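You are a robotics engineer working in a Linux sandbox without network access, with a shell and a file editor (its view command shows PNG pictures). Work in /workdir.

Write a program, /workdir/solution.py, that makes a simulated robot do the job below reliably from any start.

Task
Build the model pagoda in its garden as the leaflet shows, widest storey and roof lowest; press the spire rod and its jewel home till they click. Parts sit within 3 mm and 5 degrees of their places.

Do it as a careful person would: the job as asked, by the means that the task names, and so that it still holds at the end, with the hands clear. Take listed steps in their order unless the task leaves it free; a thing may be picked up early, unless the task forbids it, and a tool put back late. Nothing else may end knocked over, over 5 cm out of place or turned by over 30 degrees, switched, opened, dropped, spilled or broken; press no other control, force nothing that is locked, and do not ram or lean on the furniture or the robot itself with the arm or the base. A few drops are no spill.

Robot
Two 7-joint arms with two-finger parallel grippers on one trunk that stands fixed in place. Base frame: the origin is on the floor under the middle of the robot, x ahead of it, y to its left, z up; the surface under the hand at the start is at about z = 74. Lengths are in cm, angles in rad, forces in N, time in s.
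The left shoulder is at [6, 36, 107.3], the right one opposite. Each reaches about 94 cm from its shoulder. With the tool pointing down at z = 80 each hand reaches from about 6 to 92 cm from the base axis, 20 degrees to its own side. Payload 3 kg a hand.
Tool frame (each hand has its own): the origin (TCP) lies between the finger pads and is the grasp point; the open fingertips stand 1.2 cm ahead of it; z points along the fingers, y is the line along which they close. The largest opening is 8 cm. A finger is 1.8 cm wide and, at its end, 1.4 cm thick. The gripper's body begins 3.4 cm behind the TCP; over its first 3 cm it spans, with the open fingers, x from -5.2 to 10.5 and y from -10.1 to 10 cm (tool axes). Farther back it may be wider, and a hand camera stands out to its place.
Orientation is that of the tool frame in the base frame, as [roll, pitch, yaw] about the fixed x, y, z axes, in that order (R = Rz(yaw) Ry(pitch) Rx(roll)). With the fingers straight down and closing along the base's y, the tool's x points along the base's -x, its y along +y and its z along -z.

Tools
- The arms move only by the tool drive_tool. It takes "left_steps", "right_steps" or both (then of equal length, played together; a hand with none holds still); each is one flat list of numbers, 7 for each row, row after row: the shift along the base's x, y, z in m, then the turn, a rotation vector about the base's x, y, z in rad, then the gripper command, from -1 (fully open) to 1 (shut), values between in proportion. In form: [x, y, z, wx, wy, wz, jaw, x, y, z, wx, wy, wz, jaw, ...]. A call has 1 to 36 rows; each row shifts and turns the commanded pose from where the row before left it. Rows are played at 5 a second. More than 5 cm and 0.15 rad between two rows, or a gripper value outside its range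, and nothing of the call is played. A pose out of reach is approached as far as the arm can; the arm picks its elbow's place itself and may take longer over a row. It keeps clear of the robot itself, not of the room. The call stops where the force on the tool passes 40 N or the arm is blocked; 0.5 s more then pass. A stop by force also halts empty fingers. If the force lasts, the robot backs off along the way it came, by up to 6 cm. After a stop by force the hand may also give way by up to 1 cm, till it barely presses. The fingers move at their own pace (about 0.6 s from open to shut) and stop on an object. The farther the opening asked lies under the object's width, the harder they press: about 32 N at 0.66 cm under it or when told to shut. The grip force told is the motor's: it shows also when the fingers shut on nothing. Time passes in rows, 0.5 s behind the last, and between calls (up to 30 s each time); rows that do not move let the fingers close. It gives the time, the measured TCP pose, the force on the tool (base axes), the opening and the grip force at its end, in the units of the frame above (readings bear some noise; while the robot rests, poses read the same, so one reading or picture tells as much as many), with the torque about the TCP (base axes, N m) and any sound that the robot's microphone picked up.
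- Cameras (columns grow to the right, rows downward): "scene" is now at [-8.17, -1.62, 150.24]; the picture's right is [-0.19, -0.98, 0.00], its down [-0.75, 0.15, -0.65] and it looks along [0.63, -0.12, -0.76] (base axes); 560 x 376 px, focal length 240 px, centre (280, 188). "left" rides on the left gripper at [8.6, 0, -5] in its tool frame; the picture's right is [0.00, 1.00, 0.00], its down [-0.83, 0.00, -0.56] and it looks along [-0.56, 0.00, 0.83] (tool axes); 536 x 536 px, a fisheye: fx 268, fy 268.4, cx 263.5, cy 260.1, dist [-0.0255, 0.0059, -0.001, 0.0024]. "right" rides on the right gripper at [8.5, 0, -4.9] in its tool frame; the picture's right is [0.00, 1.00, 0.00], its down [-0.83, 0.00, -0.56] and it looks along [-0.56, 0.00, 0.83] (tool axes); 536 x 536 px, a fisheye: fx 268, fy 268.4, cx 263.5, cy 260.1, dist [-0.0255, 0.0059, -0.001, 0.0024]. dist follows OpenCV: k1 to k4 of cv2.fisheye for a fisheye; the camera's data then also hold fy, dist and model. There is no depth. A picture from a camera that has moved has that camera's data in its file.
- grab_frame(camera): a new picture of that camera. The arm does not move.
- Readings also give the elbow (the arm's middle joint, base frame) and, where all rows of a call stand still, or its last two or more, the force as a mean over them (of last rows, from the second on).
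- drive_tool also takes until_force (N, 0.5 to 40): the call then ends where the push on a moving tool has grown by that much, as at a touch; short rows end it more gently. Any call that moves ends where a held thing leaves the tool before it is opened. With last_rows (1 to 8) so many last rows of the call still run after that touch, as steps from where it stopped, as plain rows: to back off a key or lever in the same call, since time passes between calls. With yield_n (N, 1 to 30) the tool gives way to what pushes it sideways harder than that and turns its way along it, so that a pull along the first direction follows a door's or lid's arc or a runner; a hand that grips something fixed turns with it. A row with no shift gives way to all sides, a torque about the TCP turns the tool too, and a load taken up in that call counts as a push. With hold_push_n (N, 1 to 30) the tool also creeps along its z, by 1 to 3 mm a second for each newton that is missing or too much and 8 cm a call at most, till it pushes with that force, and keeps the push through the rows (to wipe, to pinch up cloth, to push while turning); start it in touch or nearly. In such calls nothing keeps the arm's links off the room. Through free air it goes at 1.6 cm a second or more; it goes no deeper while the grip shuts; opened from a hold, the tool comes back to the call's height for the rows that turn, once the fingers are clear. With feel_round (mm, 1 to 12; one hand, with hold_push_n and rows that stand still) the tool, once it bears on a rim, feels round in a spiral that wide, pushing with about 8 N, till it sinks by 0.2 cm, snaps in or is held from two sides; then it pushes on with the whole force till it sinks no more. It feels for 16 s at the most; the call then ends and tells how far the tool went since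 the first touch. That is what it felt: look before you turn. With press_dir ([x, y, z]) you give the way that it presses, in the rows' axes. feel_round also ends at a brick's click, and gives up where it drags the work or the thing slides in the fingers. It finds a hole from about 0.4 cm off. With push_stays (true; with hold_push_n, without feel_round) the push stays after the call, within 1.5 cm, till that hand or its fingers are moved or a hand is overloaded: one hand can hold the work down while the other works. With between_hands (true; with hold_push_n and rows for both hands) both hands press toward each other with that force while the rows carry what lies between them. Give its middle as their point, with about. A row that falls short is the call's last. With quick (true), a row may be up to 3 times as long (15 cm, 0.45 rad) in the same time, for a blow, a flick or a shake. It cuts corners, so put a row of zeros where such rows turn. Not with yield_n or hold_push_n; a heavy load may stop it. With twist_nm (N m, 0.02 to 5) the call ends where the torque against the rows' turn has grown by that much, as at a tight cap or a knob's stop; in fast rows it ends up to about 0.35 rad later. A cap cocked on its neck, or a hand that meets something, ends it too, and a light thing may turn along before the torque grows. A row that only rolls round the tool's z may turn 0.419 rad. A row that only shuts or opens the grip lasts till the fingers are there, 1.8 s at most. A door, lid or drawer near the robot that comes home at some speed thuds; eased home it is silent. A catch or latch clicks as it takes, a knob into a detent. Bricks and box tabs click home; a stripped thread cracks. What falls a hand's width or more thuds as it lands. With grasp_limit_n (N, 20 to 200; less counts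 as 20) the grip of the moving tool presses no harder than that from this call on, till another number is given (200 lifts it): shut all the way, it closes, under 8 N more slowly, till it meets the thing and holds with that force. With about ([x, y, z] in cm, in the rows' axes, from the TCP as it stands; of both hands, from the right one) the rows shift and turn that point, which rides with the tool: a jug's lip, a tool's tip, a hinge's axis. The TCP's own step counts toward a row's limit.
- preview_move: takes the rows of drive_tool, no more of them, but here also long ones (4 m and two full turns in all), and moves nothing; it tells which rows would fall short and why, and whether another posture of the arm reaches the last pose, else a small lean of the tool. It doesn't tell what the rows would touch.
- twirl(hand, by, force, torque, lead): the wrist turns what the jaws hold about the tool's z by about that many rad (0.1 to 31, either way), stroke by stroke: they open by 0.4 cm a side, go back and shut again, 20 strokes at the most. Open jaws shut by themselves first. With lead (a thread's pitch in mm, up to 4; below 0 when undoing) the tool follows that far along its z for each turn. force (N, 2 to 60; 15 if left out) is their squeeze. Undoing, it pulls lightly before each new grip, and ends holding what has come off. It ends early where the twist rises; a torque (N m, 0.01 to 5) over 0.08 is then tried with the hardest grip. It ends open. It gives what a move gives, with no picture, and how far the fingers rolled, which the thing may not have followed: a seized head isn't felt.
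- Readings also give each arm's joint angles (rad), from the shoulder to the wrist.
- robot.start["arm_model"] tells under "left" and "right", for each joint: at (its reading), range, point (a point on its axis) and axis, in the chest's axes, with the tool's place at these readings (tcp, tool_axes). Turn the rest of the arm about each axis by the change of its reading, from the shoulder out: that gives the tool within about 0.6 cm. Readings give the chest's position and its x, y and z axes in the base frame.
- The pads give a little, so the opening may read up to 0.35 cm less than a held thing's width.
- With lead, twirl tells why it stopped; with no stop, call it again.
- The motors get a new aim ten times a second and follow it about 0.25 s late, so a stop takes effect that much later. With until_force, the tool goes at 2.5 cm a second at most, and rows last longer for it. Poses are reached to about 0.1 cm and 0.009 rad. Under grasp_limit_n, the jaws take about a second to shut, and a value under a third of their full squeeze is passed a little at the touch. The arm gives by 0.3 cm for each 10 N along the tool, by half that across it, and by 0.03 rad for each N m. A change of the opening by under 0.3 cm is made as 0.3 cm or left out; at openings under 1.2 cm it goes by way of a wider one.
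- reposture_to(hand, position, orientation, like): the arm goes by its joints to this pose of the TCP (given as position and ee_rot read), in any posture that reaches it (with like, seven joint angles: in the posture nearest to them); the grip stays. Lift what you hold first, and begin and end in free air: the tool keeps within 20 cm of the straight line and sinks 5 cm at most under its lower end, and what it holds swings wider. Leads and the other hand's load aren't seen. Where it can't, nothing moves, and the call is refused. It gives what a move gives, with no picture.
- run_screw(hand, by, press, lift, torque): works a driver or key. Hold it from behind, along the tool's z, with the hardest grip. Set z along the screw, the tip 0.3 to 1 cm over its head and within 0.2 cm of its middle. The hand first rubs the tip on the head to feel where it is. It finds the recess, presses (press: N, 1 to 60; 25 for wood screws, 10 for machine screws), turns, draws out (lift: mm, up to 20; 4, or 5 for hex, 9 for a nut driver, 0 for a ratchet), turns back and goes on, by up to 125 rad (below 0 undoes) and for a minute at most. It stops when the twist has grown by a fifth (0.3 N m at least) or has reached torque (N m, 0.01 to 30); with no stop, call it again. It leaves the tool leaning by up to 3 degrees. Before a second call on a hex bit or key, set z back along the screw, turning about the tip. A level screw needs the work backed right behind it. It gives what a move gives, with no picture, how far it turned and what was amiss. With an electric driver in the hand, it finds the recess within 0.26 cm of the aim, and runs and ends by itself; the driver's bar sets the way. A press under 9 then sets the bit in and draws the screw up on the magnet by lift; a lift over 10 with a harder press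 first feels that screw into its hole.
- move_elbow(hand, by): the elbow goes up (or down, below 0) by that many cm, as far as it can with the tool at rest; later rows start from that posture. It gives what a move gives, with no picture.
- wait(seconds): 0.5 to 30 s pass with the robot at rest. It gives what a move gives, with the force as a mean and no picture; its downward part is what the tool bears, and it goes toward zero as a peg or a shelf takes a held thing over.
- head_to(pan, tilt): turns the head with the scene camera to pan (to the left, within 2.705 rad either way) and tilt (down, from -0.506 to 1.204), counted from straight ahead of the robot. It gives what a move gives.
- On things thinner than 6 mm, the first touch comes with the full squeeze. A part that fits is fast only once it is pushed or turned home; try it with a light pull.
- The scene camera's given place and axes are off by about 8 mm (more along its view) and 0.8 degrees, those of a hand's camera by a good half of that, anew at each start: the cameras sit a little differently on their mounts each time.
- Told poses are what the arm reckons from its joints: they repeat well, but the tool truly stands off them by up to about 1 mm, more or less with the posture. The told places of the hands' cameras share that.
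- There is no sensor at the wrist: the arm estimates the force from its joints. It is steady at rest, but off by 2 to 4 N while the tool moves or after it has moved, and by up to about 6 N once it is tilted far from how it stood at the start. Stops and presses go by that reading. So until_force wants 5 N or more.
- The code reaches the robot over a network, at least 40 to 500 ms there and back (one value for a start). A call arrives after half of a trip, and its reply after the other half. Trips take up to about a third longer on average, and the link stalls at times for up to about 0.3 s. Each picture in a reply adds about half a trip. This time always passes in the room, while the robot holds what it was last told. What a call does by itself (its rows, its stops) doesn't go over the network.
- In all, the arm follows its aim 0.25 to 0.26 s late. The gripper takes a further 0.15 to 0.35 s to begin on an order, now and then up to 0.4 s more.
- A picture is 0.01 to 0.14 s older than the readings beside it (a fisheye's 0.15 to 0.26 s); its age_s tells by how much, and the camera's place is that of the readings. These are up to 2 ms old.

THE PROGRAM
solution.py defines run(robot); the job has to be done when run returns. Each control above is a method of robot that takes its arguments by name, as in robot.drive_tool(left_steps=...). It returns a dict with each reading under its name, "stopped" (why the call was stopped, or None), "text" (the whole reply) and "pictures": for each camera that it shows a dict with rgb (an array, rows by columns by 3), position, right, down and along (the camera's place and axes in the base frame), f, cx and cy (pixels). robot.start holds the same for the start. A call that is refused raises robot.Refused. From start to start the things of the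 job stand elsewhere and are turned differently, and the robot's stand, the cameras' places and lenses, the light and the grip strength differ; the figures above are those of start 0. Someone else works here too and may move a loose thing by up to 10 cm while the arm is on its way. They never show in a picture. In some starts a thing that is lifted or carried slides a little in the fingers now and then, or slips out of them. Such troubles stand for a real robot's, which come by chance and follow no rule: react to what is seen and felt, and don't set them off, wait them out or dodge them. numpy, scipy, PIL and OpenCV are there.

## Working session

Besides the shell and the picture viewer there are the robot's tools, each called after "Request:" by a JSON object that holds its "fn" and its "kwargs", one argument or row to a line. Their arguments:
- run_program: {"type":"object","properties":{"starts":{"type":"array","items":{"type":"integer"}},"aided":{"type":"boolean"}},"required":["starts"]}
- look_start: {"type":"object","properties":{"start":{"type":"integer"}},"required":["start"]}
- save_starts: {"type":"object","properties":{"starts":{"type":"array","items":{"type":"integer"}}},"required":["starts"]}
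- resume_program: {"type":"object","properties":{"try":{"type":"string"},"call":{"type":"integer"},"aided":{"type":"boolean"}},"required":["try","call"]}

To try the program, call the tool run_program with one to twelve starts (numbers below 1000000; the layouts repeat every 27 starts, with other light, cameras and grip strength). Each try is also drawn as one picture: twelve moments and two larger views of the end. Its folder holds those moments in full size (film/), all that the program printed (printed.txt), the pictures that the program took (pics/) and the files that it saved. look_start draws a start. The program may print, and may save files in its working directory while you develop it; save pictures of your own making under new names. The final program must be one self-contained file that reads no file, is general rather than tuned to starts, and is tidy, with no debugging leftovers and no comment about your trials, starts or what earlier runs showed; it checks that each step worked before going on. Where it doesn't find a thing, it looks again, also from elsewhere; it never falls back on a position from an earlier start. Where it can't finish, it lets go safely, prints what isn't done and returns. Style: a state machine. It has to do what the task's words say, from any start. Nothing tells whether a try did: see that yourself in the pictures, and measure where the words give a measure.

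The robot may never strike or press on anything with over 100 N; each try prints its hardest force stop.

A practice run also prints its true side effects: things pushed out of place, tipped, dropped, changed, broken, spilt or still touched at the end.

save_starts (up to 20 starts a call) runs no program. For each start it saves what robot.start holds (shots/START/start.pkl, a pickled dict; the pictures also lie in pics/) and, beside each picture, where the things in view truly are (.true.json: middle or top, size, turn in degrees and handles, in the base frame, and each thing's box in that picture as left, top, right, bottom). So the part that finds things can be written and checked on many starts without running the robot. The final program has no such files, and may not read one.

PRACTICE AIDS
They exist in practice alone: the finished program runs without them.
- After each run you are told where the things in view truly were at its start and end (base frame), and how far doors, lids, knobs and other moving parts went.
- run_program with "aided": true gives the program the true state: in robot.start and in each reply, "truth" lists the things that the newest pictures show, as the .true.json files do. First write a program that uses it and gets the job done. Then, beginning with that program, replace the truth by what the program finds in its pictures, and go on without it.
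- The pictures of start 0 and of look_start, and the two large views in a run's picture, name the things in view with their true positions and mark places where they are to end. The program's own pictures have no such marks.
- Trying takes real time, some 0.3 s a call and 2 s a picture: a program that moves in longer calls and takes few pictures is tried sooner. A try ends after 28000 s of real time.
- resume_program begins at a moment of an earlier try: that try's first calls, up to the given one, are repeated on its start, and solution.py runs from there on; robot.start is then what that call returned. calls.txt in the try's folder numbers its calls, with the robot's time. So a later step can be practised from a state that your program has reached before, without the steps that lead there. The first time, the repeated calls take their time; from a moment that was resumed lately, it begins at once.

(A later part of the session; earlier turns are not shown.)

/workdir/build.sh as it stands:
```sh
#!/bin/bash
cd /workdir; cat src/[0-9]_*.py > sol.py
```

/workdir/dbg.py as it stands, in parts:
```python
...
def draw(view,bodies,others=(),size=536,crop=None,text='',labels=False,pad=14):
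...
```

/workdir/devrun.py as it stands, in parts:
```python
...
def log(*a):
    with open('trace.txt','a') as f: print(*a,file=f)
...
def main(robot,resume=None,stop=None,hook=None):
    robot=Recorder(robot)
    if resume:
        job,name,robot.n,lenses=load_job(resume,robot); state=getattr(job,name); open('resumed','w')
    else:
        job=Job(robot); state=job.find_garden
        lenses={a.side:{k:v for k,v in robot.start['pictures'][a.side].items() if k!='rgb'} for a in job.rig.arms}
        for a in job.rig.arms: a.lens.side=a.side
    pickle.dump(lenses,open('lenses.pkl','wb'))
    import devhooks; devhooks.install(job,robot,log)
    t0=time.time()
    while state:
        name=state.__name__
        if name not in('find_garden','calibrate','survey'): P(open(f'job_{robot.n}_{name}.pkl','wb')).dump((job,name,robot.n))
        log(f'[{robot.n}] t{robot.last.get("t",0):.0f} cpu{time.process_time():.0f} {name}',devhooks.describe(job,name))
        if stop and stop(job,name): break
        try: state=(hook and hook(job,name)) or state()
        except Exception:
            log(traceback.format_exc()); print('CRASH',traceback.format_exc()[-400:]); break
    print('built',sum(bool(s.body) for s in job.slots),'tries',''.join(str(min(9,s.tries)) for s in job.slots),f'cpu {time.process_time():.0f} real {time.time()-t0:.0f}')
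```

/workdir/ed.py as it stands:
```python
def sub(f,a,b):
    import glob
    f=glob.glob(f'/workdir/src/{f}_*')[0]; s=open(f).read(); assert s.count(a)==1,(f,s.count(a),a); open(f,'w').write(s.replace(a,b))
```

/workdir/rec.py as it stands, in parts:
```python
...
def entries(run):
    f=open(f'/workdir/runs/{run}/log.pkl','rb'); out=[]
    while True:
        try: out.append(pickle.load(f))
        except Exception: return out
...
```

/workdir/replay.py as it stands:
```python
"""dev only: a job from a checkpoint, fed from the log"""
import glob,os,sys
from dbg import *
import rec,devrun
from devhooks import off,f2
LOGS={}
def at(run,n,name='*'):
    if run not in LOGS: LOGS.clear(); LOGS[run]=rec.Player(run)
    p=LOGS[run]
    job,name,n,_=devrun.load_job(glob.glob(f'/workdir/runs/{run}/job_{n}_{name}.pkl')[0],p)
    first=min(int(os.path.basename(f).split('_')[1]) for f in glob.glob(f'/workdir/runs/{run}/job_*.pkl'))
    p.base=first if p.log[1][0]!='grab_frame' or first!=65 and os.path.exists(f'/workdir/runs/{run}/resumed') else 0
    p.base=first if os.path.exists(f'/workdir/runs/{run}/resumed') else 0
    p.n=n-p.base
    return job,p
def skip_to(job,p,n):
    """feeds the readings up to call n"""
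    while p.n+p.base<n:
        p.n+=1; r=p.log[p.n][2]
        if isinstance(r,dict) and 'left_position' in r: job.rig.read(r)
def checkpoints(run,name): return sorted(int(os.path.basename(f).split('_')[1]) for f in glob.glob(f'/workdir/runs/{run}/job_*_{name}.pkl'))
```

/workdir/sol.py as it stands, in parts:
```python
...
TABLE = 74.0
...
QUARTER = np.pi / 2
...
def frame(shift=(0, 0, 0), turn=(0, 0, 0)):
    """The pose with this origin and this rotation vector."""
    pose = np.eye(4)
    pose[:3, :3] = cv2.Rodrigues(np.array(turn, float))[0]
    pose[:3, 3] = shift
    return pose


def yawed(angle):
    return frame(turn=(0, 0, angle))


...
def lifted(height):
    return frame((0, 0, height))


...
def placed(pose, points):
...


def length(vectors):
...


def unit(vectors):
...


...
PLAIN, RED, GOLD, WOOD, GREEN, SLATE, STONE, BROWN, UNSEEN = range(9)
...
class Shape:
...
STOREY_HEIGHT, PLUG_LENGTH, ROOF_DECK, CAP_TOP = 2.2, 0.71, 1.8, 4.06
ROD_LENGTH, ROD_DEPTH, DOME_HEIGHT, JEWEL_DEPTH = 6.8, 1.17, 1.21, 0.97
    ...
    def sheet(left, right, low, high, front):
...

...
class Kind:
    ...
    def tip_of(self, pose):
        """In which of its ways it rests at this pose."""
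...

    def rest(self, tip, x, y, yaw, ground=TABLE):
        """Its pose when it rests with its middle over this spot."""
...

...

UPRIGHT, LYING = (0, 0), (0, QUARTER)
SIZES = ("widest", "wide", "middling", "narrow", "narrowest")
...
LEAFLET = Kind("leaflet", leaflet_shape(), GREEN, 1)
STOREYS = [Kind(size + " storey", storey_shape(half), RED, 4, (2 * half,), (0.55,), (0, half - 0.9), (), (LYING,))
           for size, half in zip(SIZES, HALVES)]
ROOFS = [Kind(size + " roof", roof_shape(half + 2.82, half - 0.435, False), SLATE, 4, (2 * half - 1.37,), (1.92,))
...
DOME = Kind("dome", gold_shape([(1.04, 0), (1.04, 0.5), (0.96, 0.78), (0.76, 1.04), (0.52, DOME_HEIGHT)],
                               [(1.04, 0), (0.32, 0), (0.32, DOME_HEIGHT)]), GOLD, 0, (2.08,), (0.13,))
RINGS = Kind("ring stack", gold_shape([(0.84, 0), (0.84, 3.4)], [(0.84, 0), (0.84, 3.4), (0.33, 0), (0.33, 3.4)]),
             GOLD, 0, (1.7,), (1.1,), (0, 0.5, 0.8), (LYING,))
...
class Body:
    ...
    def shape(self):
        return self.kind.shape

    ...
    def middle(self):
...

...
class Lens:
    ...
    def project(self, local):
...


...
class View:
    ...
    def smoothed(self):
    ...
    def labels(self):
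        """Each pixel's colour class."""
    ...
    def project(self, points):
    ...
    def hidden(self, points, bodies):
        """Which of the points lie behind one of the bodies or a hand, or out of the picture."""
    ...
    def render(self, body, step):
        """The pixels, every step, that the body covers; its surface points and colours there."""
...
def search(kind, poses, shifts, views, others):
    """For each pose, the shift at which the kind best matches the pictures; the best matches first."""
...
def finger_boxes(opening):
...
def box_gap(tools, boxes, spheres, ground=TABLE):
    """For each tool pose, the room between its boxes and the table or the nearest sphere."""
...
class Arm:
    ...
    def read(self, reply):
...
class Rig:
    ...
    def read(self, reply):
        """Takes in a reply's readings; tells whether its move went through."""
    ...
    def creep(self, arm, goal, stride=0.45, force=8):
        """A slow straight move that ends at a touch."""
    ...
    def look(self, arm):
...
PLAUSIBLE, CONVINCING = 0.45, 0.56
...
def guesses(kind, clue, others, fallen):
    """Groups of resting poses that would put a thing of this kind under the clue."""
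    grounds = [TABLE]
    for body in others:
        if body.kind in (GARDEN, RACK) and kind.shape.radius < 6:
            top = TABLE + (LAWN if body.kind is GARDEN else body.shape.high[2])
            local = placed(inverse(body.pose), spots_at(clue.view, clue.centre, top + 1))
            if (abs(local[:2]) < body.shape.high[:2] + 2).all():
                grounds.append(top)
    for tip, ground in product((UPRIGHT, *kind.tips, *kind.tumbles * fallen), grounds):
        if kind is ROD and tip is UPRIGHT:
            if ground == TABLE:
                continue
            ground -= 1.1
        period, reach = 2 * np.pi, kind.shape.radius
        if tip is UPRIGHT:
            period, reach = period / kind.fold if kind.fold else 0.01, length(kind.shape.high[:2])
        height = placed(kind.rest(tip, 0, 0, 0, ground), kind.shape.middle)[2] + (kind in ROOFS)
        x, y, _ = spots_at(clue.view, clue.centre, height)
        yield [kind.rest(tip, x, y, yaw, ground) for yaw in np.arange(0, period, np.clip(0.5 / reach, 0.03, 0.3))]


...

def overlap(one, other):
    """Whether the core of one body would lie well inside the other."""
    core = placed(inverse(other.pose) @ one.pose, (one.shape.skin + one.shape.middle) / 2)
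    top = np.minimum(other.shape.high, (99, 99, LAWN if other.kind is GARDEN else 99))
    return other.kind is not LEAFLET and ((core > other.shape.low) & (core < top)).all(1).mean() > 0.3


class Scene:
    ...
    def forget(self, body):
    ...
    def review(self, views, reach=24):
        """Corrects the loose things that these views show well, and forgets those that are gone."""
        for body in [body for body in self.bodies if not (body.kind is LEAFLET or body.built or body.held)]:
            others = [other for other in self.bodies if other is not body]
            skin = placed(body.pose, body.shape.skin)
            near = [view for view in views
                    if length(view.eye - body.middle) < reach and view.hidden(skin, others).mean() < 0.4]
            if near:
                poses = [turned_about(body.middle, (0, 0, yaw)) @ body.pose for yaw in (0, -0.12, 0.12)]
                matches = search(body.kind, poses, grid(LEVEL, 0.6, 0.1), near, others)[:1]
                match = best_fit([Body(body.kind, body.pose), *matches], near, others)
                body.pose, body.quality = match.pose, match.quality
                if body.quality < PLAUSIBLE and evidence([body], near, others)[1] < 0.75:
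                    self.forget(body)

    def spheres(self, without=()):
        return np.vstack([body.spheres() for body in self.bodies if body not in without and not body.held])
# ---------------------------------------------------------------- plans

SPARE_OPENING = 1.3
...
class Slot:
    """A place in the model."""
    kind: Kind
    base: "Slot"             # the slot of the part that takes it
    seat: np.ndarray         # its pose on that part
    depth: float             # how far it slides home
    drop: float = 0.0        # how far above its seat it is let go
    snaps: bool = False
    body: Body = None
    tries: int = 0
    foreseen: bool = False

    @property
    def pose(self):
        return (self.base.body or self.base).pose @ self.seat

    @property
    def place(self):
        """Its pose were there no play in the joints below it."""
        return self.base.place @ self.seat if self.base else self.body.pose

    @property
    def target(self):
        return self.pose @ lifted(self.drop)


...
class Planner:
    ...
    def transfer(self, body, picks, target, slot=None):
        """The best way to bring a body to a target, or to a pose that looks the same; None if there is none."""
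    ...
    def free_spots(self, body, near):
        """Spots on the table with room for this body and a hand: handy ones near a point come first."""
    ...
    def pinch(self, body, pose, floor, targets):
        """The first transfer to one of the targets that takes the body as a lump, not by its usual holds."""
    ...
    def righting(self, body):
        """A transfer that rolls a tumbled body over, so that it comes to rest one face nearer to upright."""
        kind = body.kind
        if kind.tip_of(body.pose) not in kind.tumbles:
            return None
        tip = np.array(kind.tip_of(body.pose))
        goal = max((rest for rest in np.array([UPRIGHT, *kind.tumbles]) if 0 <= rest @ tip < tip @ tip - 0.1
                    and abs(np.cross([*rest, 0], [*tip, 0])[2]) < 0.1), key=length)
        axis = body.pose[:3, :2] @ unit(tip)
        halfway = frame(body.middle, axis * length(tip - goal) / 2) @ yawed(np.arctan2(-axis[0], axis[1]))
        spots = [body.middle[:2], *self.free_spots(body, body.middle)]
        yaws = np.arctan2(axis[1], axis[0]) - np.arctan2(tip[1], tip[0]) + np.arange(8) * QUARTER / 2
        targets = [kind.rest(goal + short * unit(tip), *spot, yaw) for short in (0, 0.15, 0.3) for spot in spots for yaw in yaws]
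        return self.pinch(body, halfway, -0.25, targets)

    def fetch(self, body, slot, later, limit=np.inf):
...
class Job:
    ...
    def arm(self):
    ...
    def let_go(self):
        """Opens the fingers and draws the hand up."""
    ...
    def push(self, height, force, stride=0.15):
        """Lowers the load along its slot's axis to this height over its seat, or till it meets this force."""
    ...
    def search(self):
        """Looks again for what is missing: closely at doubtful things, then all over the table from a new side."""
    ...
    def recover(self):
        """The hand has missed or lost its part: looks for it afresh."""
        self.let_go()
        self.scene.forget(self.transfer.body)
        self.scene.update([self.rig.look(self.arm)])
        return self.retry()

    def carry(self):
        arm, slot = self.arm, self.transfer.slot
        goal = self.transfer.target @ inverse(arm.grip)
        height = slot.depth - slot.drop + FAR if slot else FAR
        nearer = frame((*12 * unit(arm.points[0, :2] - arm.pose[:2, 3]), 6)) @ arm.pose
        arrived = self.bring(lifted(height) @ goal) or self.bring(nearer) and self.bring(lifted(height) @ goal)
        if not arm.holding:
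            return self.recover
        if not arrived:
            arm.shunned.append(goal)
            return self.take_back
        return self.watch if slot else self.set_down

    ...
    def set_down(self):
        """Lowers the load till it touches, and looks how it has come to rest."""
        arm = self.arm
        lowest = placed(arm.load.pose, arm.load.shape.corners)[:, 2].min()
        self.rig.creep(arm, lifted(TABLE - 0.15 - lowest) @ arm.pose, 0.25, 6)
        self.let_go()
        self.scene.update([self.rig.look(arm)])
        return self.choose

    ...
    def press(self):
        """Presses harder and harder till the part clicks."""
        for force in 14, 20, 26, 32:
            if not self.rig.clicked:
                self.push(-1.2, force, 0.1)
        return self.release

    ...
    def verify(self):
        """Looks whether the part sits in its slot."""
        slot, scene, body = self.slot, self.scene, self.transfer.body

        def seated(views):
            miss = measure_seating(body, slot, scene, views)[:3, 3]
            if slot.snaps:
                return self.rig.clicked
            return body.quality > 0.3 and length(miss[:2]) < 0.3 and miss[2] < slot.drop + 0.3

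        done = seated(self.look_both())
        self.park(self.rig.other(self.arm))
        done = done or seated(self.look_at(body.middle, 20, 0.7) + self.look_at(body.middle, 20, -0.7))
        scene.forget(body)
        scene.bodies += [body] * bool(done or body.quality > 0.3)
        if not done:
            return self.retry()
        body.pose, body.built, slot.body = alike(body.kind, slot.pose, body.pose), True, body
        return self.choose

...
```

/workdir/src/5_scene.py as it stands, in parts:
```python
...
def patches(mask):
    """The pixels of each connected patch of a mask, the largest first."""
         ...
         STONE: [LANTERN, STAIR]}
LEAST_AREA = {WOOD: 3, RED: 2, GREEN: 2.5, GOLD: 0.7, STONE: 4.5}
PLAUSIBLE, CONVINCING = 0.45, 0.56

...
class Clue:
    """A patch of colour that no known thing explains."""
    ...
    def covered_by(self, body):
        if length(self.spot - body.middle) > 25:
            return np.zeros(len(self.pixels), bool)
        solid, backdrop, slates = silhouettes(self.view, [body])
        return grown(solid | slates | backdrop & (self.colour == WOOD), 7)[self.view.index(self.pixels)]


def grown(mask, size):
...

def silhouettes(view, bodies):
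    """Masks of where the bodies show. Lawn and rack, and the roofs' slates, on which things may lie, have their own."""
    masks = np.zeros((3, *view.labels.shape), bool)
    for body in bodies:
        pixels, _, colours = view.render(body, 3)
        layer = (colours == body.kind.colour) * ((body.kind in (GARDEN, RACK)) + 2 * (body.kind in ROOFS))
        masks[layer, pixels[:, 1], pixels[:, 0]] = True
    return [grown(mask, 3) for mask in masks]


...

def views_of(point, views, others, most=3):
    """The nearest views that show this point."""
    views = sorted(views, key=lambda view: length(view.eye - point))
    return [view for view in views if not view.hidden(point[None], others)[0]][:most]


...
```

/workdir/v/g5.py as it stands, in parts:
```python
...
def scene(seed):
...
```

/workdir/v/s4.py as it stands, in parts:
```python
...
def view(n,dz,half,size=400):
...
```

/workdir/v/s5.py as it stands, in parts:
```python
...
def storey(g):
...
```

View /workdir/v/a.png

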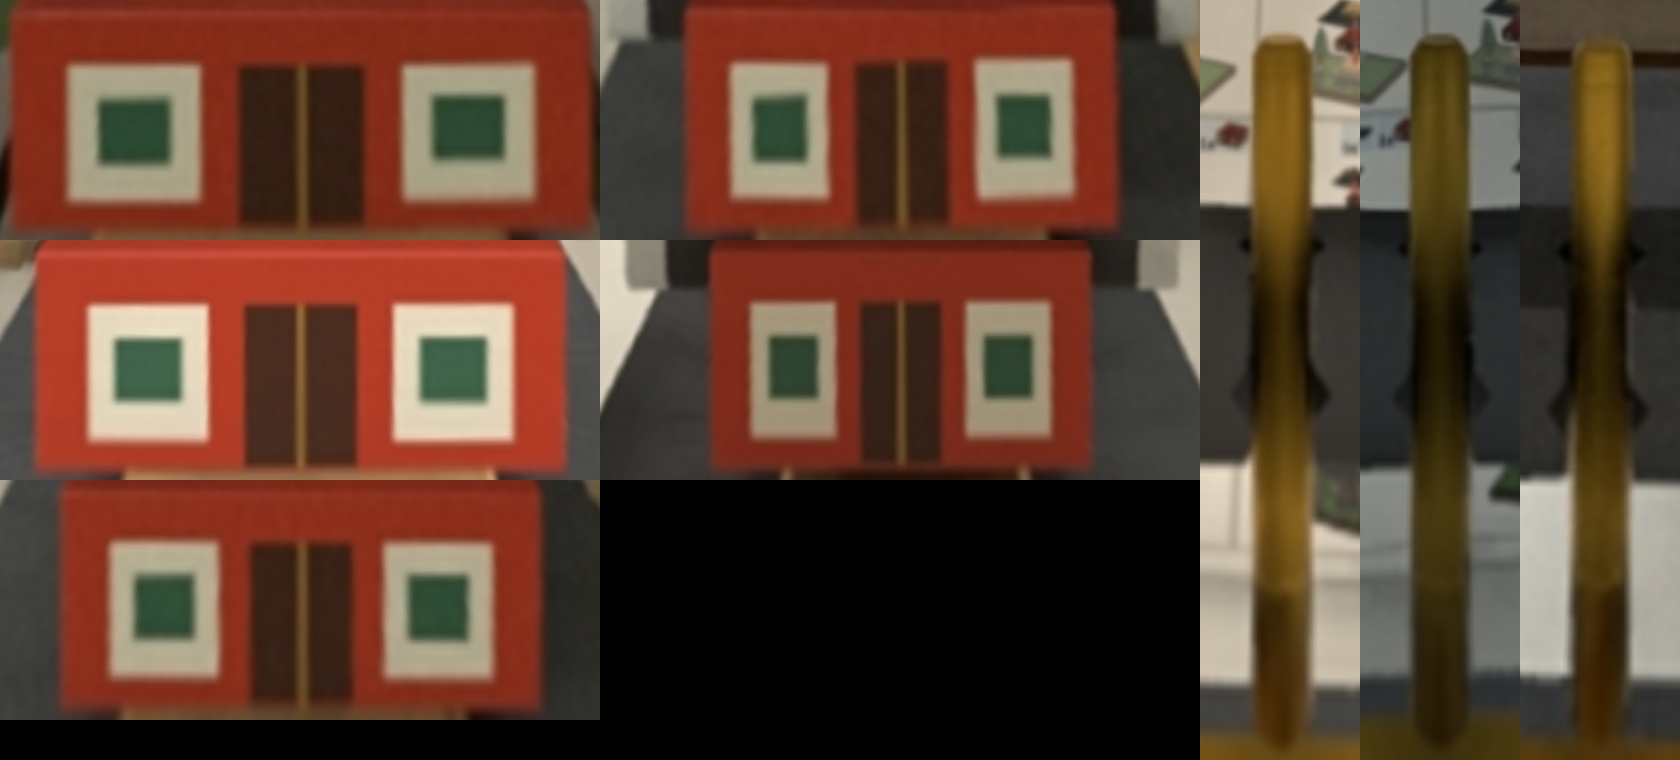

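```bash
cd /workdir && export PYTHONPATH=$PYTHONPATH:. && grep -n "^\[2[23][0-9][0-9]\]\|^   \[2[23][0-9][0-9]\]\|DROP 43" runs/032_start1/trace.txt | cut -c1-190 | tail -42 | head -36; python3 - <<'E'
import rec
L=rec.entries('032_start1')
for i in range(2335,2352):
    n,k,r=L[i]
    if isinstance(r,dict): print(i,n,r.get('t'),r.get('left_position'),r.get('heard'),r.get('stopped'), [(x['name'],x['centre'],x['tilt']) for x in (r.get('truth') or []) if any(w in x['name'] for w in('dome','rod','ring'))] if n=='grab_frame' else '')
E
```

```text
1481:[2310] t4730 cpu1123 back_off 
1482:[2311] t4731 cpu1123 align 
1483:   [2313] joint 0.06 -0.01 6.05 / -1.2 -0.0 0.0 grip -0.01 -0.02 0.00 / -4.4 0.4 0.0 q0.49 base q0.65 drift 0.00 -0.01 0.00 garden 59.86 -14.94 74.00
1484:[2313] t4731 cpu1127 insert 
1485:   [2318] creep STOP 0.05 0.05 5.75 / 0.1 0.1 0.0 F 2.6 1.2 -1.1 T -0.24 0.14 -0.35  
1486:   [2319] creep STOP 0.04 0.01 5.68 / -0.0 0.4 -0.0 F 0.9 0.5 0.2 T -0.27 0.10 -0.38  
1487:   [2320] creep STOP 0.09 0.05 5.57 / 0.2 0.4 -0.0 F 1.4 -0.6 1.4 T -0.27 0.09 -0.18  
1488:[2320] t4746 cpu1127 back_off 
1489:[2321] t4747 cpu1127 align 
1490:   [2323] joint 0.14 0.03 5.93 / -0.7 -0.2 -0.0 grip -0.00 -0.09 0.07 / -5.2 0.3 0.0 q0.48 base q0.74 drift -0.01 0.00 -0.01 garden 59.87 -14.97 74.04
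1491:[2323] t4747 cpu1131 insert 
1492:   [2326] creep STOP -0.12 -0.00 5.61 / 0.1 0.1 0.0 F 1.1 -0.4 0.8 T -0.08 -0.02 -0.14  
1493:   [2327] creep STOP -0.12 -0.07 5.53 / -0.3 0.4 -0.0 F -0.6 0.6 1.0 T -0.24 -0.16 -0.15  
1494:   [2328] creep ok -0.16 -0.04 1.20 / -0.1 -0.2 0.0 F 0.4 -0.7 2.7 T -0.17 -0.08 -0.13  
1495:[2328] t4765 cpu1131 release 
1496:[2334] t4772 cpu1131 verify 
1497:[2338] t4782 cpu1134 choose miss 0.09 0.05 -0.03 0d ax 0.18 0.01 q0.33
1498:[2338] t4782 cpu1135 approach === ring stack l c0.5 w1.7 t0/0 y72/-180 at 63.5 18.6 75.6
1499:[2341] t4790 cpu1136 grasp q0.85 at 63.21 18.94 75.59
1500:[2344] t4797 cpu1136 lift 
1501:[2345] t4799 cpu1136 carry open 1.71 F28.4 spin0.00 yaw18
1502:   DROP 43/54 from 63 -11 103 truth [([62.2 8.7 74.8] 90)]
1503:   [2351] travel failed left calls 6 63 -15 104 None
1504:[2353] t4816 cpu1136 recover 
1505:[2356] t4820 cpu1136 choose 
1506:[2356] t4820 cpu1136 search missing ['ring stack']
1507:   [2356] travel failed left calls 0 60 -9 90 
1508:   [2356] travel failed left calls 0 58 -13 90 
1509:[2368] t4840 cpu1140 choose 
1510:[2368] t4840 cpu1141 approach === ring stack l c2.9 w1.7 t7/82 y-112/60 at 62.5 9.2 74.8
1511:[2371] t4846 cpu1141 grasp q0.61 at 62.27 8.71 74.82
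1512:[2374] t4852 cpu1141 lift 
1513:[2375] t4854 cpu1141 carry open 1.51 F28.0 spin0.00 yaw67
1514:[2378] t4867 cpu1142 watch 
1515:[2380] t4874 cpu1142 align observer az-75 rise22 d20 t34
1516:   [2382] joint -0.21 0.10 5.54 / 0.6 -0.4 -0.0 grip 0.09 -0.03 -0.03 / 0.4 -0.5 -0.0 q0.68 base q0.00 drift 0.08 -0.03 0.01 garden 59.68 -14.93 74.00
2335 grab_frame None None None None [('spire dome', [26.6, -46.7, 75.1], 90), ('ring stack', [63.2, 18.8, 75.7], 0)]
2336 grab_frame None None None None [('ring stack', [63.2, 18.8, 75.7], 0), ('spire rod', [62.6, -15.0, 97.7], 0)]
2337 preview_move None None None None 
2338 drive_tool 4782.1 [62.44, -15.06, 102.08] None None 
2339 preview_move None None None None 
2340 drive_tool 4790.1 [63.47, 18.54, 80.61] None None 
2341 grab_frame None None None None [('ring stack', [63.2, 18.8, 75.7], 0), ('spire rod', [62.6, -15.0, 97.7], 0)]
2342 drive_tool 4791.5 [63.28, 18.85, 80.67] None None 
2343 drive_tool 4794.5 [63.25, 18.88, 76.16] None None 
2344 drive_tool 4796.6 [63.24, 18.88, 76.18] None None 
2345 drive_tool 4798.6 [63.22, 18.86, 80.68] None None 
2346 preview_move None None None None 
2347 drive_tool 4803.8 [63.1, 12.11, 105.3] None None 
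2348 drive_tool 4810.0 [62.84, -12.72, 105.29] thud, thud, thud None 
2349 drive_tool 4811.7 [62.83, -12.73, 105.32] None None 
2350 wait 4813.3 [62.83, -12.73, 105.32] None None 
2351 grab_frame None None None None [('spire dome', [26.8, -51.4, 75.1], 90), ('ring stack', [62.2, 8.7, 74.8], 90)]
```

```bash
cd /workdir && cat devhooks.py && python3 - <<'E'
import glob,re,collections,numpy as np
Q=collections.defaultdict(list)
for f in sorted(glob.glob('runs/0[23]*/trace.txt')):
    if f[5:8]<'021' or '032_start1' in f: continue
    kind=None
    for l in open(f):
        m=re.search(r'=== (?:VIA )?(.*?) [lr] c',l)
        if m: kind=m.group(1)
        m=re.search(r'base q(-?[\d.]+)',l)
        if m: Q[kind.split()[-1]].append(float(m.group(1)))
for k,v in Q.items(): print(k,len(v),np.sort(v)[:6],np.median(v))
E
```

```text
import sol,dbg,cv2
from sol import *
def f2(v,n=2): return ' '.join(f'{x:.{n}f}' for x in np.ravel(v))
def off(m): return f2(m[:3,3])+' / '+f2(turn_between(np.eye(4),m)/DEGREE,1)
MISS=[]
def tilt(t): return np.arccos(-t[2,2])/DEGREE
def describe(job,name):
    tr=job.transfer
    if name=='approach':
        pick,place=tr.body.pose@tr.hold,tr.target@tr.hold
        return f'=== {"" if tr.slot else "VIA "}{tr.body.kind.name} {tr.arm.side[0]} c{tr.cost:.1f} w{tr.width:.1f} t{tilt(pick):.0f}/{tilt(place):.0f} y{swing_and_yaw(pick)[1]/DEGREE:.0f}/{swing_and_yaw(place)[1]/DEGREE:.0f} at {f2(tr.body.middle,1)}'
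    if name=='grasp': return f'q{tr.body.quality:.2f} at {f2(tr.body.middle)}'
    if name=='carry': return f'open {tr.arm.opening} F{tr.arm.squeeze} spin{tr.arm.spin_support:.2f} yaw{yaw_of(tr.body.pose)/DEGREE:.0f}'
    if name=='search': return 'missing '+str([k.name for k in job.scene.missing()])
    if name=='align' and not job.looks and not job.pecks:
        o=job.rig.other(tr.arm); d=placed(o.pose,CAMERA)-placed(job.slot.pose,(0,0,job.slot.depth))
        return f'observer az{np.arctan2(d[1],d[0])/DEGREE:.0f} rise{np.arcsin(d[2]/length(d))/DEGREE:.0f} d{length(d):.0f} t{tilt(o.pose):.0f}'
    if name=='choose' and MISS: return MISS.pop()
    return ''
def install(job,robot,log):
    def joint(arm,scene,views,orig=sol.measure_joint):
        slot=job.slot; orig(arm,scene,views); garden,bodies=scene.garden,scene.bodies
        L=arm.load; rel=inverse(alike(L.kind,slot.pose,L.pose))@L.pose
        log(f'   [{robot.n}] joint {off(rel)} grip {off(job.transfer.hold@arm.grip)} q{agreement(L,views,bodies):.2f} base q{agreement(slot.base.body,views,bodies):.2f} drift {f2((inverse(views[1].told@views[1].arm.mount)@views[1].pose)[:3,3])} garden {f2(garden.pose[:3,3])}')
        crop=[L,Body(L.kind,slot.pose)]
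        dbg.sheet([dbg.draw(v,[L]+[b for b in bodies if b.built],bodies,380,crop,f'{robot.n} {L.kind.name}',pad=22) for v in views],f'j_{robot.n}.png',2)
    sol.measure_joint=joint
    def seating(body,slot,scene,views,orig=sol.measure_seating):
        m=orig(body,slot,scene,views); MISS.append(f'miss {f2(m[:3,3])} {lean(m)/DEGREE:.0f}d ax {f2((body.pose-slot.place)[:2,3])} q{body.quality:.2f}')
        if body.quality<0.45 or length(m[:3,3])>0.2: dbg.sheet([dbg.draw(v,[body]+[b for b in scene.bodies if b.built],scene.bodies,380,[body,Body(body.kind,slot.pose)],f'{robot.n} seat',pad=22) for v in views],f'j_{robot.n}.png',2)
        return m
    sol.measure_seating=seating
    def creep(rig,arm,goal,stride=0.45,force=8,orig=Rig.creep):
        ok=orig(rig,arm,goal,stride,force); r=robot.last
        if stride<0.3 or not ok:
            rel=off(inverse(alike(arm.load.kind,job.slot.pose,arm.load.pose))@arm.load.pose) if arm.load and job.transfer.slot else 'miss '+f2(arm.pose[:3,3]-goal[:3,3])
            log(f'   [{robot.n}] creep {"ok" if ok else "STOP"} {rel} F {f2(r[arm.side+"_force"],1)} T {f2(r[arm.side+"_wrist_torque"])} {r.get("heard") or ""} {"" if ok else "" if "as much as was asked" in str(r["stopped"]) else str(r["stopped"])[:110]}')
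        return ok
    Rig.creep=creep
    def stray(kind,point,views,others,orig=sol.spot_stray):
        b=orig(kind,point,views,others); log(f'   STRAY@{robot.n} {kind.name} {f2(point,0)} -> {f2(b.middle,1)} {lean(b.pose)/DEGREE:.0f}d q{b.quality:.2f}')
        dbg.sheet([dbg.draw(v,[b],others,380,[b],f'{robot.n} stray',pad=22) for v in views[:2]],f'j_{robot.n}.png',2); return b
    sol.spot_stray=stray
    def travel(rig,arm,goal,spheres,orig=Rig.travel):
        n=robot.n; ok=orig(rig,arm,goal,spheres)
        if not ok: log(f'   [{robot.n}] travel failed {arm.side} calls {robot.n-n} {f2(goal[:3,3],0)} {robot.last.get("stopped") if robot.n-n>1 else ""}')
        return ok
    Rig.travel=travel
tree 124 [0.54 0.54 0.54 0.55 0.56 0.56] 0.69
stair 62 [0.58 0.61 0.61 0.61 0.62 0.63] 0.67
lantern 121 [0.61 0.61 0.62 0.63 0.63 0.63] 0.68
storey 227 [0.15 0.34 0.34 0.36 0.4  0.41] 0.68
roof 218 [0.19 0.27 0.28 0.32 0.34 0.34] 0.62
rod 47 [0.65 0.65 0.66 0.68 0.68 0.68] 0.77
dome 43 [0.63 0.65 0.66 0.67 0.68 0.69] 0.74
stack 43 [0.62 0.66 0.67 0.68 0.68 0.69] 0.74
jewel 95 [0. 0. 0. 0. 0. 0.] 0.5
```

```bash
cd /workdir && export PYTHONPATH=$PYTHONPATH:. && cp -r src src_032 && cat v/g1.py && cat v/e14.py && python3 - <<'E'
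from ed import sub
sub(5,'''LEAST_AREA = {WOOD: 3, RED: 2, GREEN: 2.5, GOLD: 0.7, STONE: 4.5}
''','''LEAST_AREA = {WOOD: 3, RED: 2, GREEN: 2.5, GOLD: 0.7, STONE: 3}
# The known surfaces against which a patch of each colour stands out.
BACKDROPS = {WOOD: (GREEN, SLATE, STONE), STONE: (GREEN, WOOD)} | dict.fromkeys((RED, GREEN, GOLD), (GREEN, SLATE, STONE, WOOD))
''')
sub(5,'''        solid, backdrop, slates = silhouettes(self.view, [body])
        return grown(solid | slates | backdrop & (self.colour == WOOD), 7)[self.view.index(self.pixels)]
''','''        return grown(expected_colours(self.view, [body]) != PLAIN, 7)[self.view.index(self.pixels)]
''')
s=open('src/5_scene.py').read()
a=s.index('def silhouettes'); b=s.index('def views_of')
s=s[:a]+'''def expected_colours(view, bodies):
    """The colour that the foremost of these bodies gives each pixel; PLAIN where there is none."""
    depths, colours = np.full(view.labels.shape, np.inf), np.full(view.labels.shape, PLAIN, np.uint8)
    for body in bodies:
        pixels, points, tints = view.render(body, 3)
        depth = length(points - view.eye)
        front = depth < depths[view.index(pixels)]
        index = view.index(pixels[front])
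        depths[index], colours[index] = depth[front], UNSEEN if body.kind is LEAFLET else tints[front]
    return cv2.dilate(colours, np.ones((3, 3)))


def clues_in(view, colours, bodies):
    expected, light = expected_colours(view, [*bodies, *view.hands]), np.log(view.smoothed()[..., 1])
    for colour in colours:
        mask = view.labels == colour
        if colour == GREEN and (expected == GREEN).any():
            # The tree is darker than the lawn.
            mask &= ~grown(expected == GREEN, 7) | (light < np.median(light[expected == GREEN]) - 0.45)
        if colour == STONE:
            # On the table, stone has to be told from shadow by its grain.
            grain = cv2.GaussianBlur(abs(light - cv2.GaussianBlur(light, (0, 0), 2.2)), (0, 0), 2) > 0.016
            mask &= grain & ~grown(expected != PLAIN, 15)
            mask |= np.isin(view.labels, (PLAIN, STONE, SLATE)) & ~grown(expected == PLAIN, 7)
        mask &= ~grown(~np.isin(expected, (PLAIN, *BACKDROPS[colour])), 7)
        mask = cv2.morphologyEx(np.uint8(mask), cv2.MORPH_OPEN, np.ones((4, 4) if colour in (WOOD, STONE) else (2, 2)))
        for patch in patches(cv2.morphologyEx(mask, cv2.MORPH_CLOSE, np.ones((5, 5)))):
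            yield Clue(view, colour, patch)


'''+s[b:]
open('src/5_scene.py','w').write(s)
E
./build.sh
```

```text
import sys,time
if sys.argv[1]=='old': sys.path.insert(0,'/workdir/old')
import sol,rec
from sol import *
for run in sys.argv[2:]:
    p=rec.Player(run); rig=Rig(p); views=[]
    mark=lambda w: min(int(l[1:l.index(']')]) for l in open(f'runs/{run}/trace.txt') if l.startswith('[') and w in l)
    c,s,end=mark(' calibrate'),mark(' survey'),mark(' choose')
    grabs={}
    for i,(n,k,r) in enumerate(p.log[:end+1]):
        if n=='grab_frame':
            arm=rig.arms[k['camera']=='left']; grabs[i]=(arm,rec.decoded(r)['pictures'][arm.side],[e.blind(e is arm) for e in rig.arms])
        elif isinstance(r,dict) and 'left_position' in r: rig.read(r)
    mk=lambda g: View(g[1],g[0],g[2])
    t=time.time()
    garden=spot_garden(mk(grabs[c])); scene=Scene(garden)
    for arm in rig.arms[::-1]:
        vs=[mk(g) for i,g in grabs.items() if c<i<=s and g[0] is arm]
        calibrate(arm,garden,[(v,x) for v in vs if (x:=spot_garden(v))]); views+=vs
    views+=[mk(g) for i,g in grabs.items() if i>s]
    scene.bodies+=filter(None,[spot_leaflet(views,garden)]); scene.discover(views)
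    print(sys.argv[1],run,len(grabs),len(scene.bodies),[k.name for k in scene.missing()],round(time.time()-t))
from replay import *
sys.path.insert(0,'v'); from show import view_at
from b2 import describe
run='023_start43'; T=np.array([76.8,-4.9,76.1]); kind=STOREYS[0]
p=at(run,checkpoints(run,'*')[0])[1]; views=[]
for n in range(244,460):
    if p.log[n][0]=='grab_frame':
        job,v=view_at(run,n)
        if length(v.eye-T)<27 and not v.hidden(T[None],[])[0]: views.append(v); v.n=n
print([v.n for v in views]); sc=job.scene; ims=[]
for k in range(0,len(views)-2,3):
    vs=views[k:k+3]; clue=sc.clues_to(kind,vs[:1])[0]; t=time.time()
    clues=[c for c in sc.clues_to(kind,vs,45) if length(c.spot-clue.spot)<0.6*c.distance]; pt=meeting_point(clues)
    b=spot_stray(kind,pt,vs,sc.bodies); print(len(clues),f2(pt,1),f2(b.middle,1),round(lean(b.pose)/DEGREE),round(b.quality,2),f'{time.time()-t:.0f}s')
    ims+=[draw(v,[b],sc.bodies,380,[b],pad=22) for v in vs[:2]]
sc.bodies.append(b); tr=Planner(job.rig.arms,sc.bodies).plan(job.slots[4]); print(tr and describe(tr))
sheet(ims[:4],'v/a.png',4)
```

```bash
cd /workdir && export PYTHONPATH=$PYTHONPATH:. && python3 - <<'E'
from ed import sub
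sub(2,'UPRIGHT, LYING = (0, 0), (0, QUARTER)','UPRIGHT, LYING, FLIPPED = (0, 0), (0, QUARTER), (0, np.pi)')
sub(2,'''(0, half - 0.9), (), (LYING,))
           for size''','''(0, half - 0.9),
                tumbles=(LYING, FLIPPED)) for size''')
sub(2,'''(0.32, DOME_HEIGHT)]), GOLD, 0, (2.08,), (0.13,))''','''(0.32, DOME_HEIGHT)]),
            GOLD, 0, (2.08,), (0.13,), tumbles=(LYING, FLIPPED))''')
sub(5,'''            ground -= 1.1
''','''            ground -= 1.1
        if kind in STOREYS and tip is FLIPPED:
            continue
''')
sub(5,'''def overlap(one, other):''','''def upside_down(storey, views, others):
    """Whether the pale window frames, which come nearer to a storey's floor than to its top, speak against its pose."""
    half, contrasts = storey.shape.high[0], [0]
    spots = np.array([placed(storey.pose @ yawed(k * QUARTER), [(half + 0.04, side * half, z) for z in (0.41, 1.79)])
                      for k, side in product(range(4), (0.57, -0.57))])
    for view in views:
        pixels = view.project(spots)
        shown = ~view.hidden(spots.reshape(-1, 3), [storey, *others]).reshape(-1, 2).any(1)
        light = np.log(view.image[view.index(pixels)][..., 1] + 4.0)
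        contrasts += list(np.diff(light)[shown & (length(pixels[:, 0] - pixels[:, 1]) > 11), 0])
    return np.mean(contrasts) > 0.25


def overlap(one, other):''')
sub(5,'''                    self.forget(body)

    def spheres''','''                    self.forget(body)
                elif body.kind in self.handled.intersection(STOREYS) and upside_down(body, near, others):
                    body.pose = body.pose @ frame((0, 0, STOREY_HEIGHT), (np.pi, 0, 0))

    def spheres''')
sub(6,'''        kind = body.kind
        if kind.tip_of(body.pose) not in kind.tumbles:
            return None
        tip = np.array(kind.tip_of(body.pose))
''','''        kind, tip = body.kind, body.kind.tip_of(body.pose)
        if tip not in kind.tumbles:
            return None
        spins = np.arange(0, 2 * np.pi, QUARTER if kind.fold else QUARTER / 2) if tip is FLIPPED else [0]
        tip, spots = np.array(tip), [body.middle[:2], *self.free_spots(body, body.middle)]
''')
sub(6,'''        axis = body.pose[:3, :2] @ unit(tip)
        halfway = frame(body.middle, axis * length(tip - goal) / 2) @ yawed(np.arctan2(-axis[0], axis[1]))
        spots = [body.middle[:2], *self.free_spots(body, body.middle)]
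        yaws = np.arctan2(axis[1], axis[0]) - np.arctan2(tip[1], tip[0]) + np.arange(8) * QUARTER / 2
        targets = [kind.rest(goal + short * unit(tip), *spot, yaw) for short in (0, 0.15, 0.3) for spot in spots for yaw in yaws]
        return self.pinch(body, halfway, -0.25, targets)
''','''        for floor, spin in product((0.1,) if kind is DOME else (-0.25, 0.1), spins):
            axis = (body.pose @ yawed(spin))[:3, :2] @ unit(tip)
            halfway = frame(body.middle, axis * length(tip - goal) / 2) @ yawed(np.arctan2(-axis[0], axis[1]))
            yaws = np.arctan2(axis[1], axis[0]) - np.arctan2(tip[1], tip[0]) + np.arange(8) * QUARTER / 2
            targets = [kind.rest(goal + short * unit(tip), *spot, yaw) @ yawed(-spin)
                       for short, spot, yaw in product((0, 0.15, 0.3), spots, yaws)]
            if transfer := self.pinch(body, halfway, floor, targets):
                return transfer
        return None
''')
sub(8,'''        """The hand has missed or lost its part: looks for it afresh."""
        self.let_go()
''','''        """The hand has missed or lost its part: looks for it afresh, in its slot first if that is near."""
        slot = self.arm.load and self.transfer.slot
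        self.let_go()
        if slot and length((slot.pose - self.arm.pose)[:2, 3]) < 7:
            return self.verify
''')
sub(8,'''        if not arm.holding:
            self.let_go()
            return self.verify
''','''        if not arm.holding:
            return self.recover
''')
sub(8,'''        self.rig.creep(arm, lifted(TABLE - 0.15 - lowest) @ arm.pose, 0.25, 6)
        self.let_go()
''','''        fingers = box_gap(arm.pose[None], finger_boxes(self.transfer.width + SPARE_OPENING), np.zeros((0, 4)))[0]
        self.rig.creep(arm, lifted(max(TABLE - 0.15 - lowest, 0.05 - fingers)) @ arm.pose, 0.25, 6)
        self.let_go()
        self.slot.tries += 0.25
''')
sub(6,'    tries: int = 0','    tries: float = 0')
sub(8,'''        """Presses harder and harder till the part clicks."""
        for force in 14, 20, 26, 32:
            if not self.rig.clicked:
                self.push(-1.2, force, 0.1)
''','''        """Presses harder and harder till the part clicks, then follows it right home."""
        for force in 14, 20, 26, 32:
            if not self.rig.clicked:
                self.push(-1.2, force, 0.1)
        self.push(-0.6, 12, 0.1)
''')
sub(8,'return body.quality > 0.3 and length(miss[:2])','return body.quality > 0.4 and length(miss[:2])')
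sub(8,'bool(done or body.quality > 0.3)','bool(done or body.quality > PLAUSIBLE)')
E
sed -i "s/str(min(9,s.tries))/str(min(9,int(s.tries)))/" devrun.py
./build.sh; cat > v/h3.py <<'E'
from replay import *
import sol
for run in sys.argv[1:]:
    out=[]
    for c in checkpoints(run,'grasp'):
        cps=[x for x in checkpoints(run,'approach') if x<c]
        job,p=at(run,cps[-1],'approach')
        if job.transfer.body.kind not in STOREYS: continue
        skip_to(job,p,c-1); v=job.rig.look(job.arm); job.scene.review([v]); b=job.transfer.body
        o=[x for x in job.scene.bodies if x is not b]
        m=np.mean; got=[]
        np.mean=lambda x:(got.append((len(x)-1,m(x))),m(x))[1]
        upside_down(b,[v],o); np.mean=m
        out.append(f'{got[0][0]}:{got[0][1]:.2f}')
    print(run,*out)
E
python3 v/h3.py 032_start7 030_start52 030_start53 023_start38 023_start39 023_start40 023_start41 023_start42 023_start44 023_start46 023_start47
```

```text
032_start7 2:-0.10 2:-0.14 2:-0.15 2:-0.14 0:0.00 2:-0.26 2:-0.19 2:-0.24 2:-0.47
030_start52 2:-0.19 2:-0.38 2:-0.13 2:-0.09 2:-0.07 2:0.03
030_start53 2:0.19 2:-0.10 2:-0.11 2:-0.03 2:-0.21
023_start38
023_start39 2:-0.19 2:-0.30 2:-0.28 2:-0.15 2:-0.26
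023_start40 0:0.00 2:0.07 2:-0.03 2:-0.09 2:-0.07 2:-0.27
023_start41 0:0.00 2:-0.17 2:-0.14 2:-0.19 2:-0.19
023_start42 2:-0.24 2:-0.17 0:0.00 0:0.00 2:0.03
023_start44 0:0.00 0:0.00 2:-0.14 2:-0.36 2:-0.14
023_start46 2:0.07 0:0.00 2:-0.06 2:-0.10 2:-0.01 2:-0.24
023_start47 0:0.00 2:-0.20 2:-0.15 2:0.03 2:0.00 2:0.03
```

```bash
cd /workdir && export PYTHONPATH=$PYTHONPATH:. && grep -n "storey\|DROP" runs/032_start7/trace.txt | cut -c1-130; cat > v/h4.py <<'E'
from replay import *
ims=[]
for run in sys.argv[1:]:
    for c in checkpoints(run,'grasp'):
        cps=[x for x in checkpoints(run,'approach') if x<c]
        job,p=at(run,cps[-1],'approach')
        if job.transfer.body.kind not in STOREYS: continue
        skip_to(job,p,c-1); v=job.rig.look(job.arm); job.scene.review([v]); b=job.transfer.body
        im=draw(v,[],(),300,[b],f'{c}',pad=6); ims.append(im)
sheet(ims[:15],'v/a.png',5)
E
python3 v/h4.py 032_start7 030_start53
```

```text
64:[197] t349 cpu64 approach === widest storey r c0.3 w5.8 t0/0 y108/90 at 55.5 3.7 75.1
92:[262] t455 cpu78 approach === wide storey r c1.0 w5.3 t0/0 y102/90 at 80.3 -12.2 75.1
98:[274] t474 cpu80 approach === wide storey r c1.1 w5.3 t0/0 y101/90 at 80.3 -12.1 75.1
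126:[342] t592 cpu96 approach === middling storey l c0.7 w4.8 t0/0 y175/-90 at 72.1 23.4 75.0
130:   DROP 11/24 from 67 3 87 truth [([73.8 6.9 76.0] 164)]
134:[363] t630 cpu98 search missing ['middling storey']
135:   STRAY@375 middling storey 74 7 77 -> 73.7 6.9 75.8 16d q0.85
137:[375] t649 cpu121 approach === middling storey l c2.6 w4.8 t13/15 y-53/180 at 73.7 6.9 75.8
165:[444] t801 cpu142 approach === narrow storey r c0.6 w4.3 t0/0 y48/89 at 45.6 11.4 75.1
169:   DROP 18/21 from 63 -15 89 truth [([67.9 -41.4 76.1] 90)]
173:[461] t832 cpu143 search missing ['narrow storey']
175:[486] t881 cpu149 approach === narrow storey r c2.7 w4.3 t23/68 y16/-91 at 68.0 -41.3 76.1
203:[553] t1010 cpu170 approach === narrowest storey l c0.7 w3.8 t0/0 y-94/-90 at 65.2 3.9 75.0
207:   DROP 6/18 from 65 2 93 truth [([65.2 4.0 75.1] 0)]
211:[572] t1044 cpu173 approach === narrowest storey l c0.5 w3.8 t0/0 y-93/-90 at 65.1 4.0 75.1
229:   DROP 9/20 from 71 -20 95 truth [([65.0 -29.1 76.5] 10)]
289:   DROP 14/29 from 74 11 103 truth [([74.7 12.7 75.7] 0)]
```

View /workdir/v/a.png

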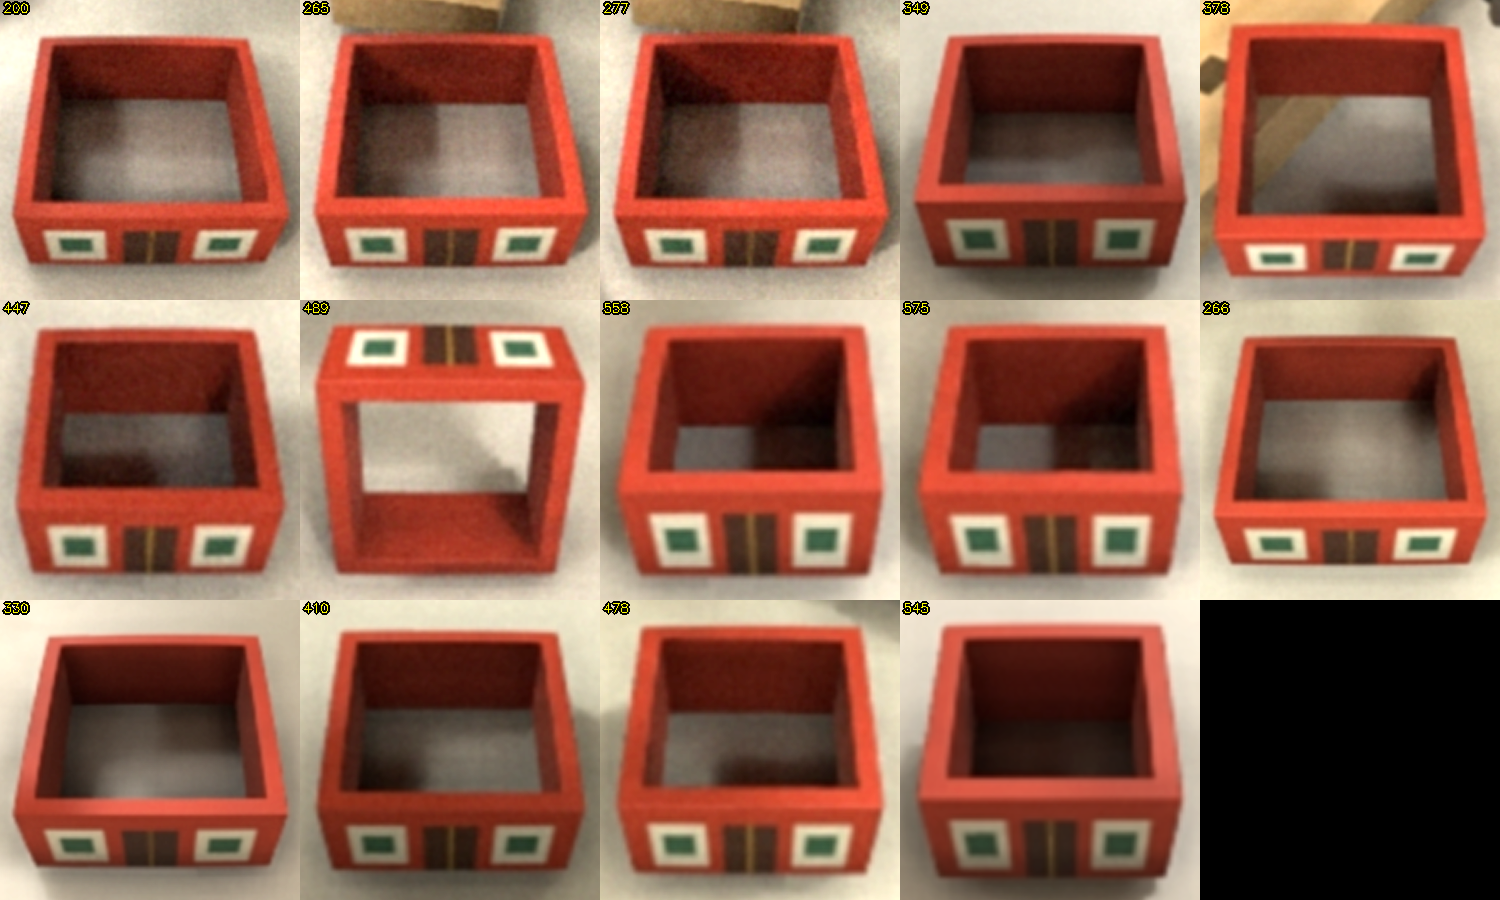

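```bash
cd /workdir && export PYTHONPATH=$PYTHONPATH:. && python3 - <<'E'
from ed import sub
sub(5,'''"""Whether the pale window frames, which come nearer to a storey's floor than to its top, speak against its pose."""''','''"""Whether a storey's dark doors reach to what its pose takes for the top, instead of to its floor."""''')
sub(5,'[(half + 0.04, side * half, z) for z in (0.41, 1.79)]','[(half, side * half, z) for z in (1.9, 0.3)]')
sub(5,'(0.57, -0.57)','(0.12, -0.12)')
sub(5,'[..., 1] + 4.0)','[..., 0] + 4.0)')
sub(5,'> 11), 0])','> 8), 0])')
sub(5,'np.mean(contrasts) > 0.25','np.mean(contrasts) > 0.2')
E
./build.sh; sed -i 's/v=job.rig.look(job.arm); job.scene.review/v=job.rig.look(job.arm); job.scene.handled=set(); job.scene.review/' v/h3.py; python3 v/h3.py 032_start7 030_start52 030_start53 023_start39 023_start40 023_start41 023_start42 023_start44 023_start46 023_start47
```

```text
032_start7 2:-0.67 2:-0.65 2:-0.75 2:-0.74 2:0.31 2:-0.72 2:-0.62 2:-0.76 2:-0.74
030_start52 2:-0.79 2:-0.75 2:-0.72 2:-0.65 2:-0.70 2:-0.74
030_start53 2:-0.68 2:-0.71 2:-0.70 2:-0.67 2:-0.72
023_start39 2:-0.74 2:-0.71 2:-0.69 2:-0.71 2:-0.61
023_start40 0:0.00 2:-0.65 2:-0.72 2:-0.71 2:-0.66 2:-0.73
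023_start41 0:0.00 2:-0.66 2:-0.67 2:-0.66 2:-0.69
023_start42 2:-0.75 2:-0.74 2:-0.61 2:-0.49 2:-0.71
023_start44 2:-0.58 0:0.00 2:-0.72 2:-0.74 2:-0.76
023_start46 2:-0.59 0:0.00 2:-0.74 2:-0.70 2:-0.70 2:-0.73
023_start47 2:-0.54 2:-0.74 2:-0.66 2:-0.75 2:-0.69 2:-0.73
```

```bash
cd /workdir && export PYTHONPATH=$PYTHONPATH:. && (python3 v/g1.py new 023_start38 023_start39 023_start40 023_start41 023_start42 023_start43 > v/o1.txt 2>&1 & python3 v/g1.py new 023_start44 023_start46 023_start47 023_start48 023_start49 030_start52 > v/o2.txt 2>&1; wait; cat v/o1.txt v/o2.txt)
```

```text
new 023_start38 16 20 ['lantern'] 32
new 023_start39 18 21 [] 35
new 023_start40 19 21 [] 30
new 023_start41 19 21 [] 34
new 023_start42 16 21 [] 29
new 023_start43 19 21 [] 22
new 023_start44 19 21 [] 29
new 023_start46 19 21 [] 30
new 023_start47 19 21 [] 34
new 023_start48 19 21 [] 32
new 023_start49 18 21 [] 33
new 030_start52 18 21 [] 27
```

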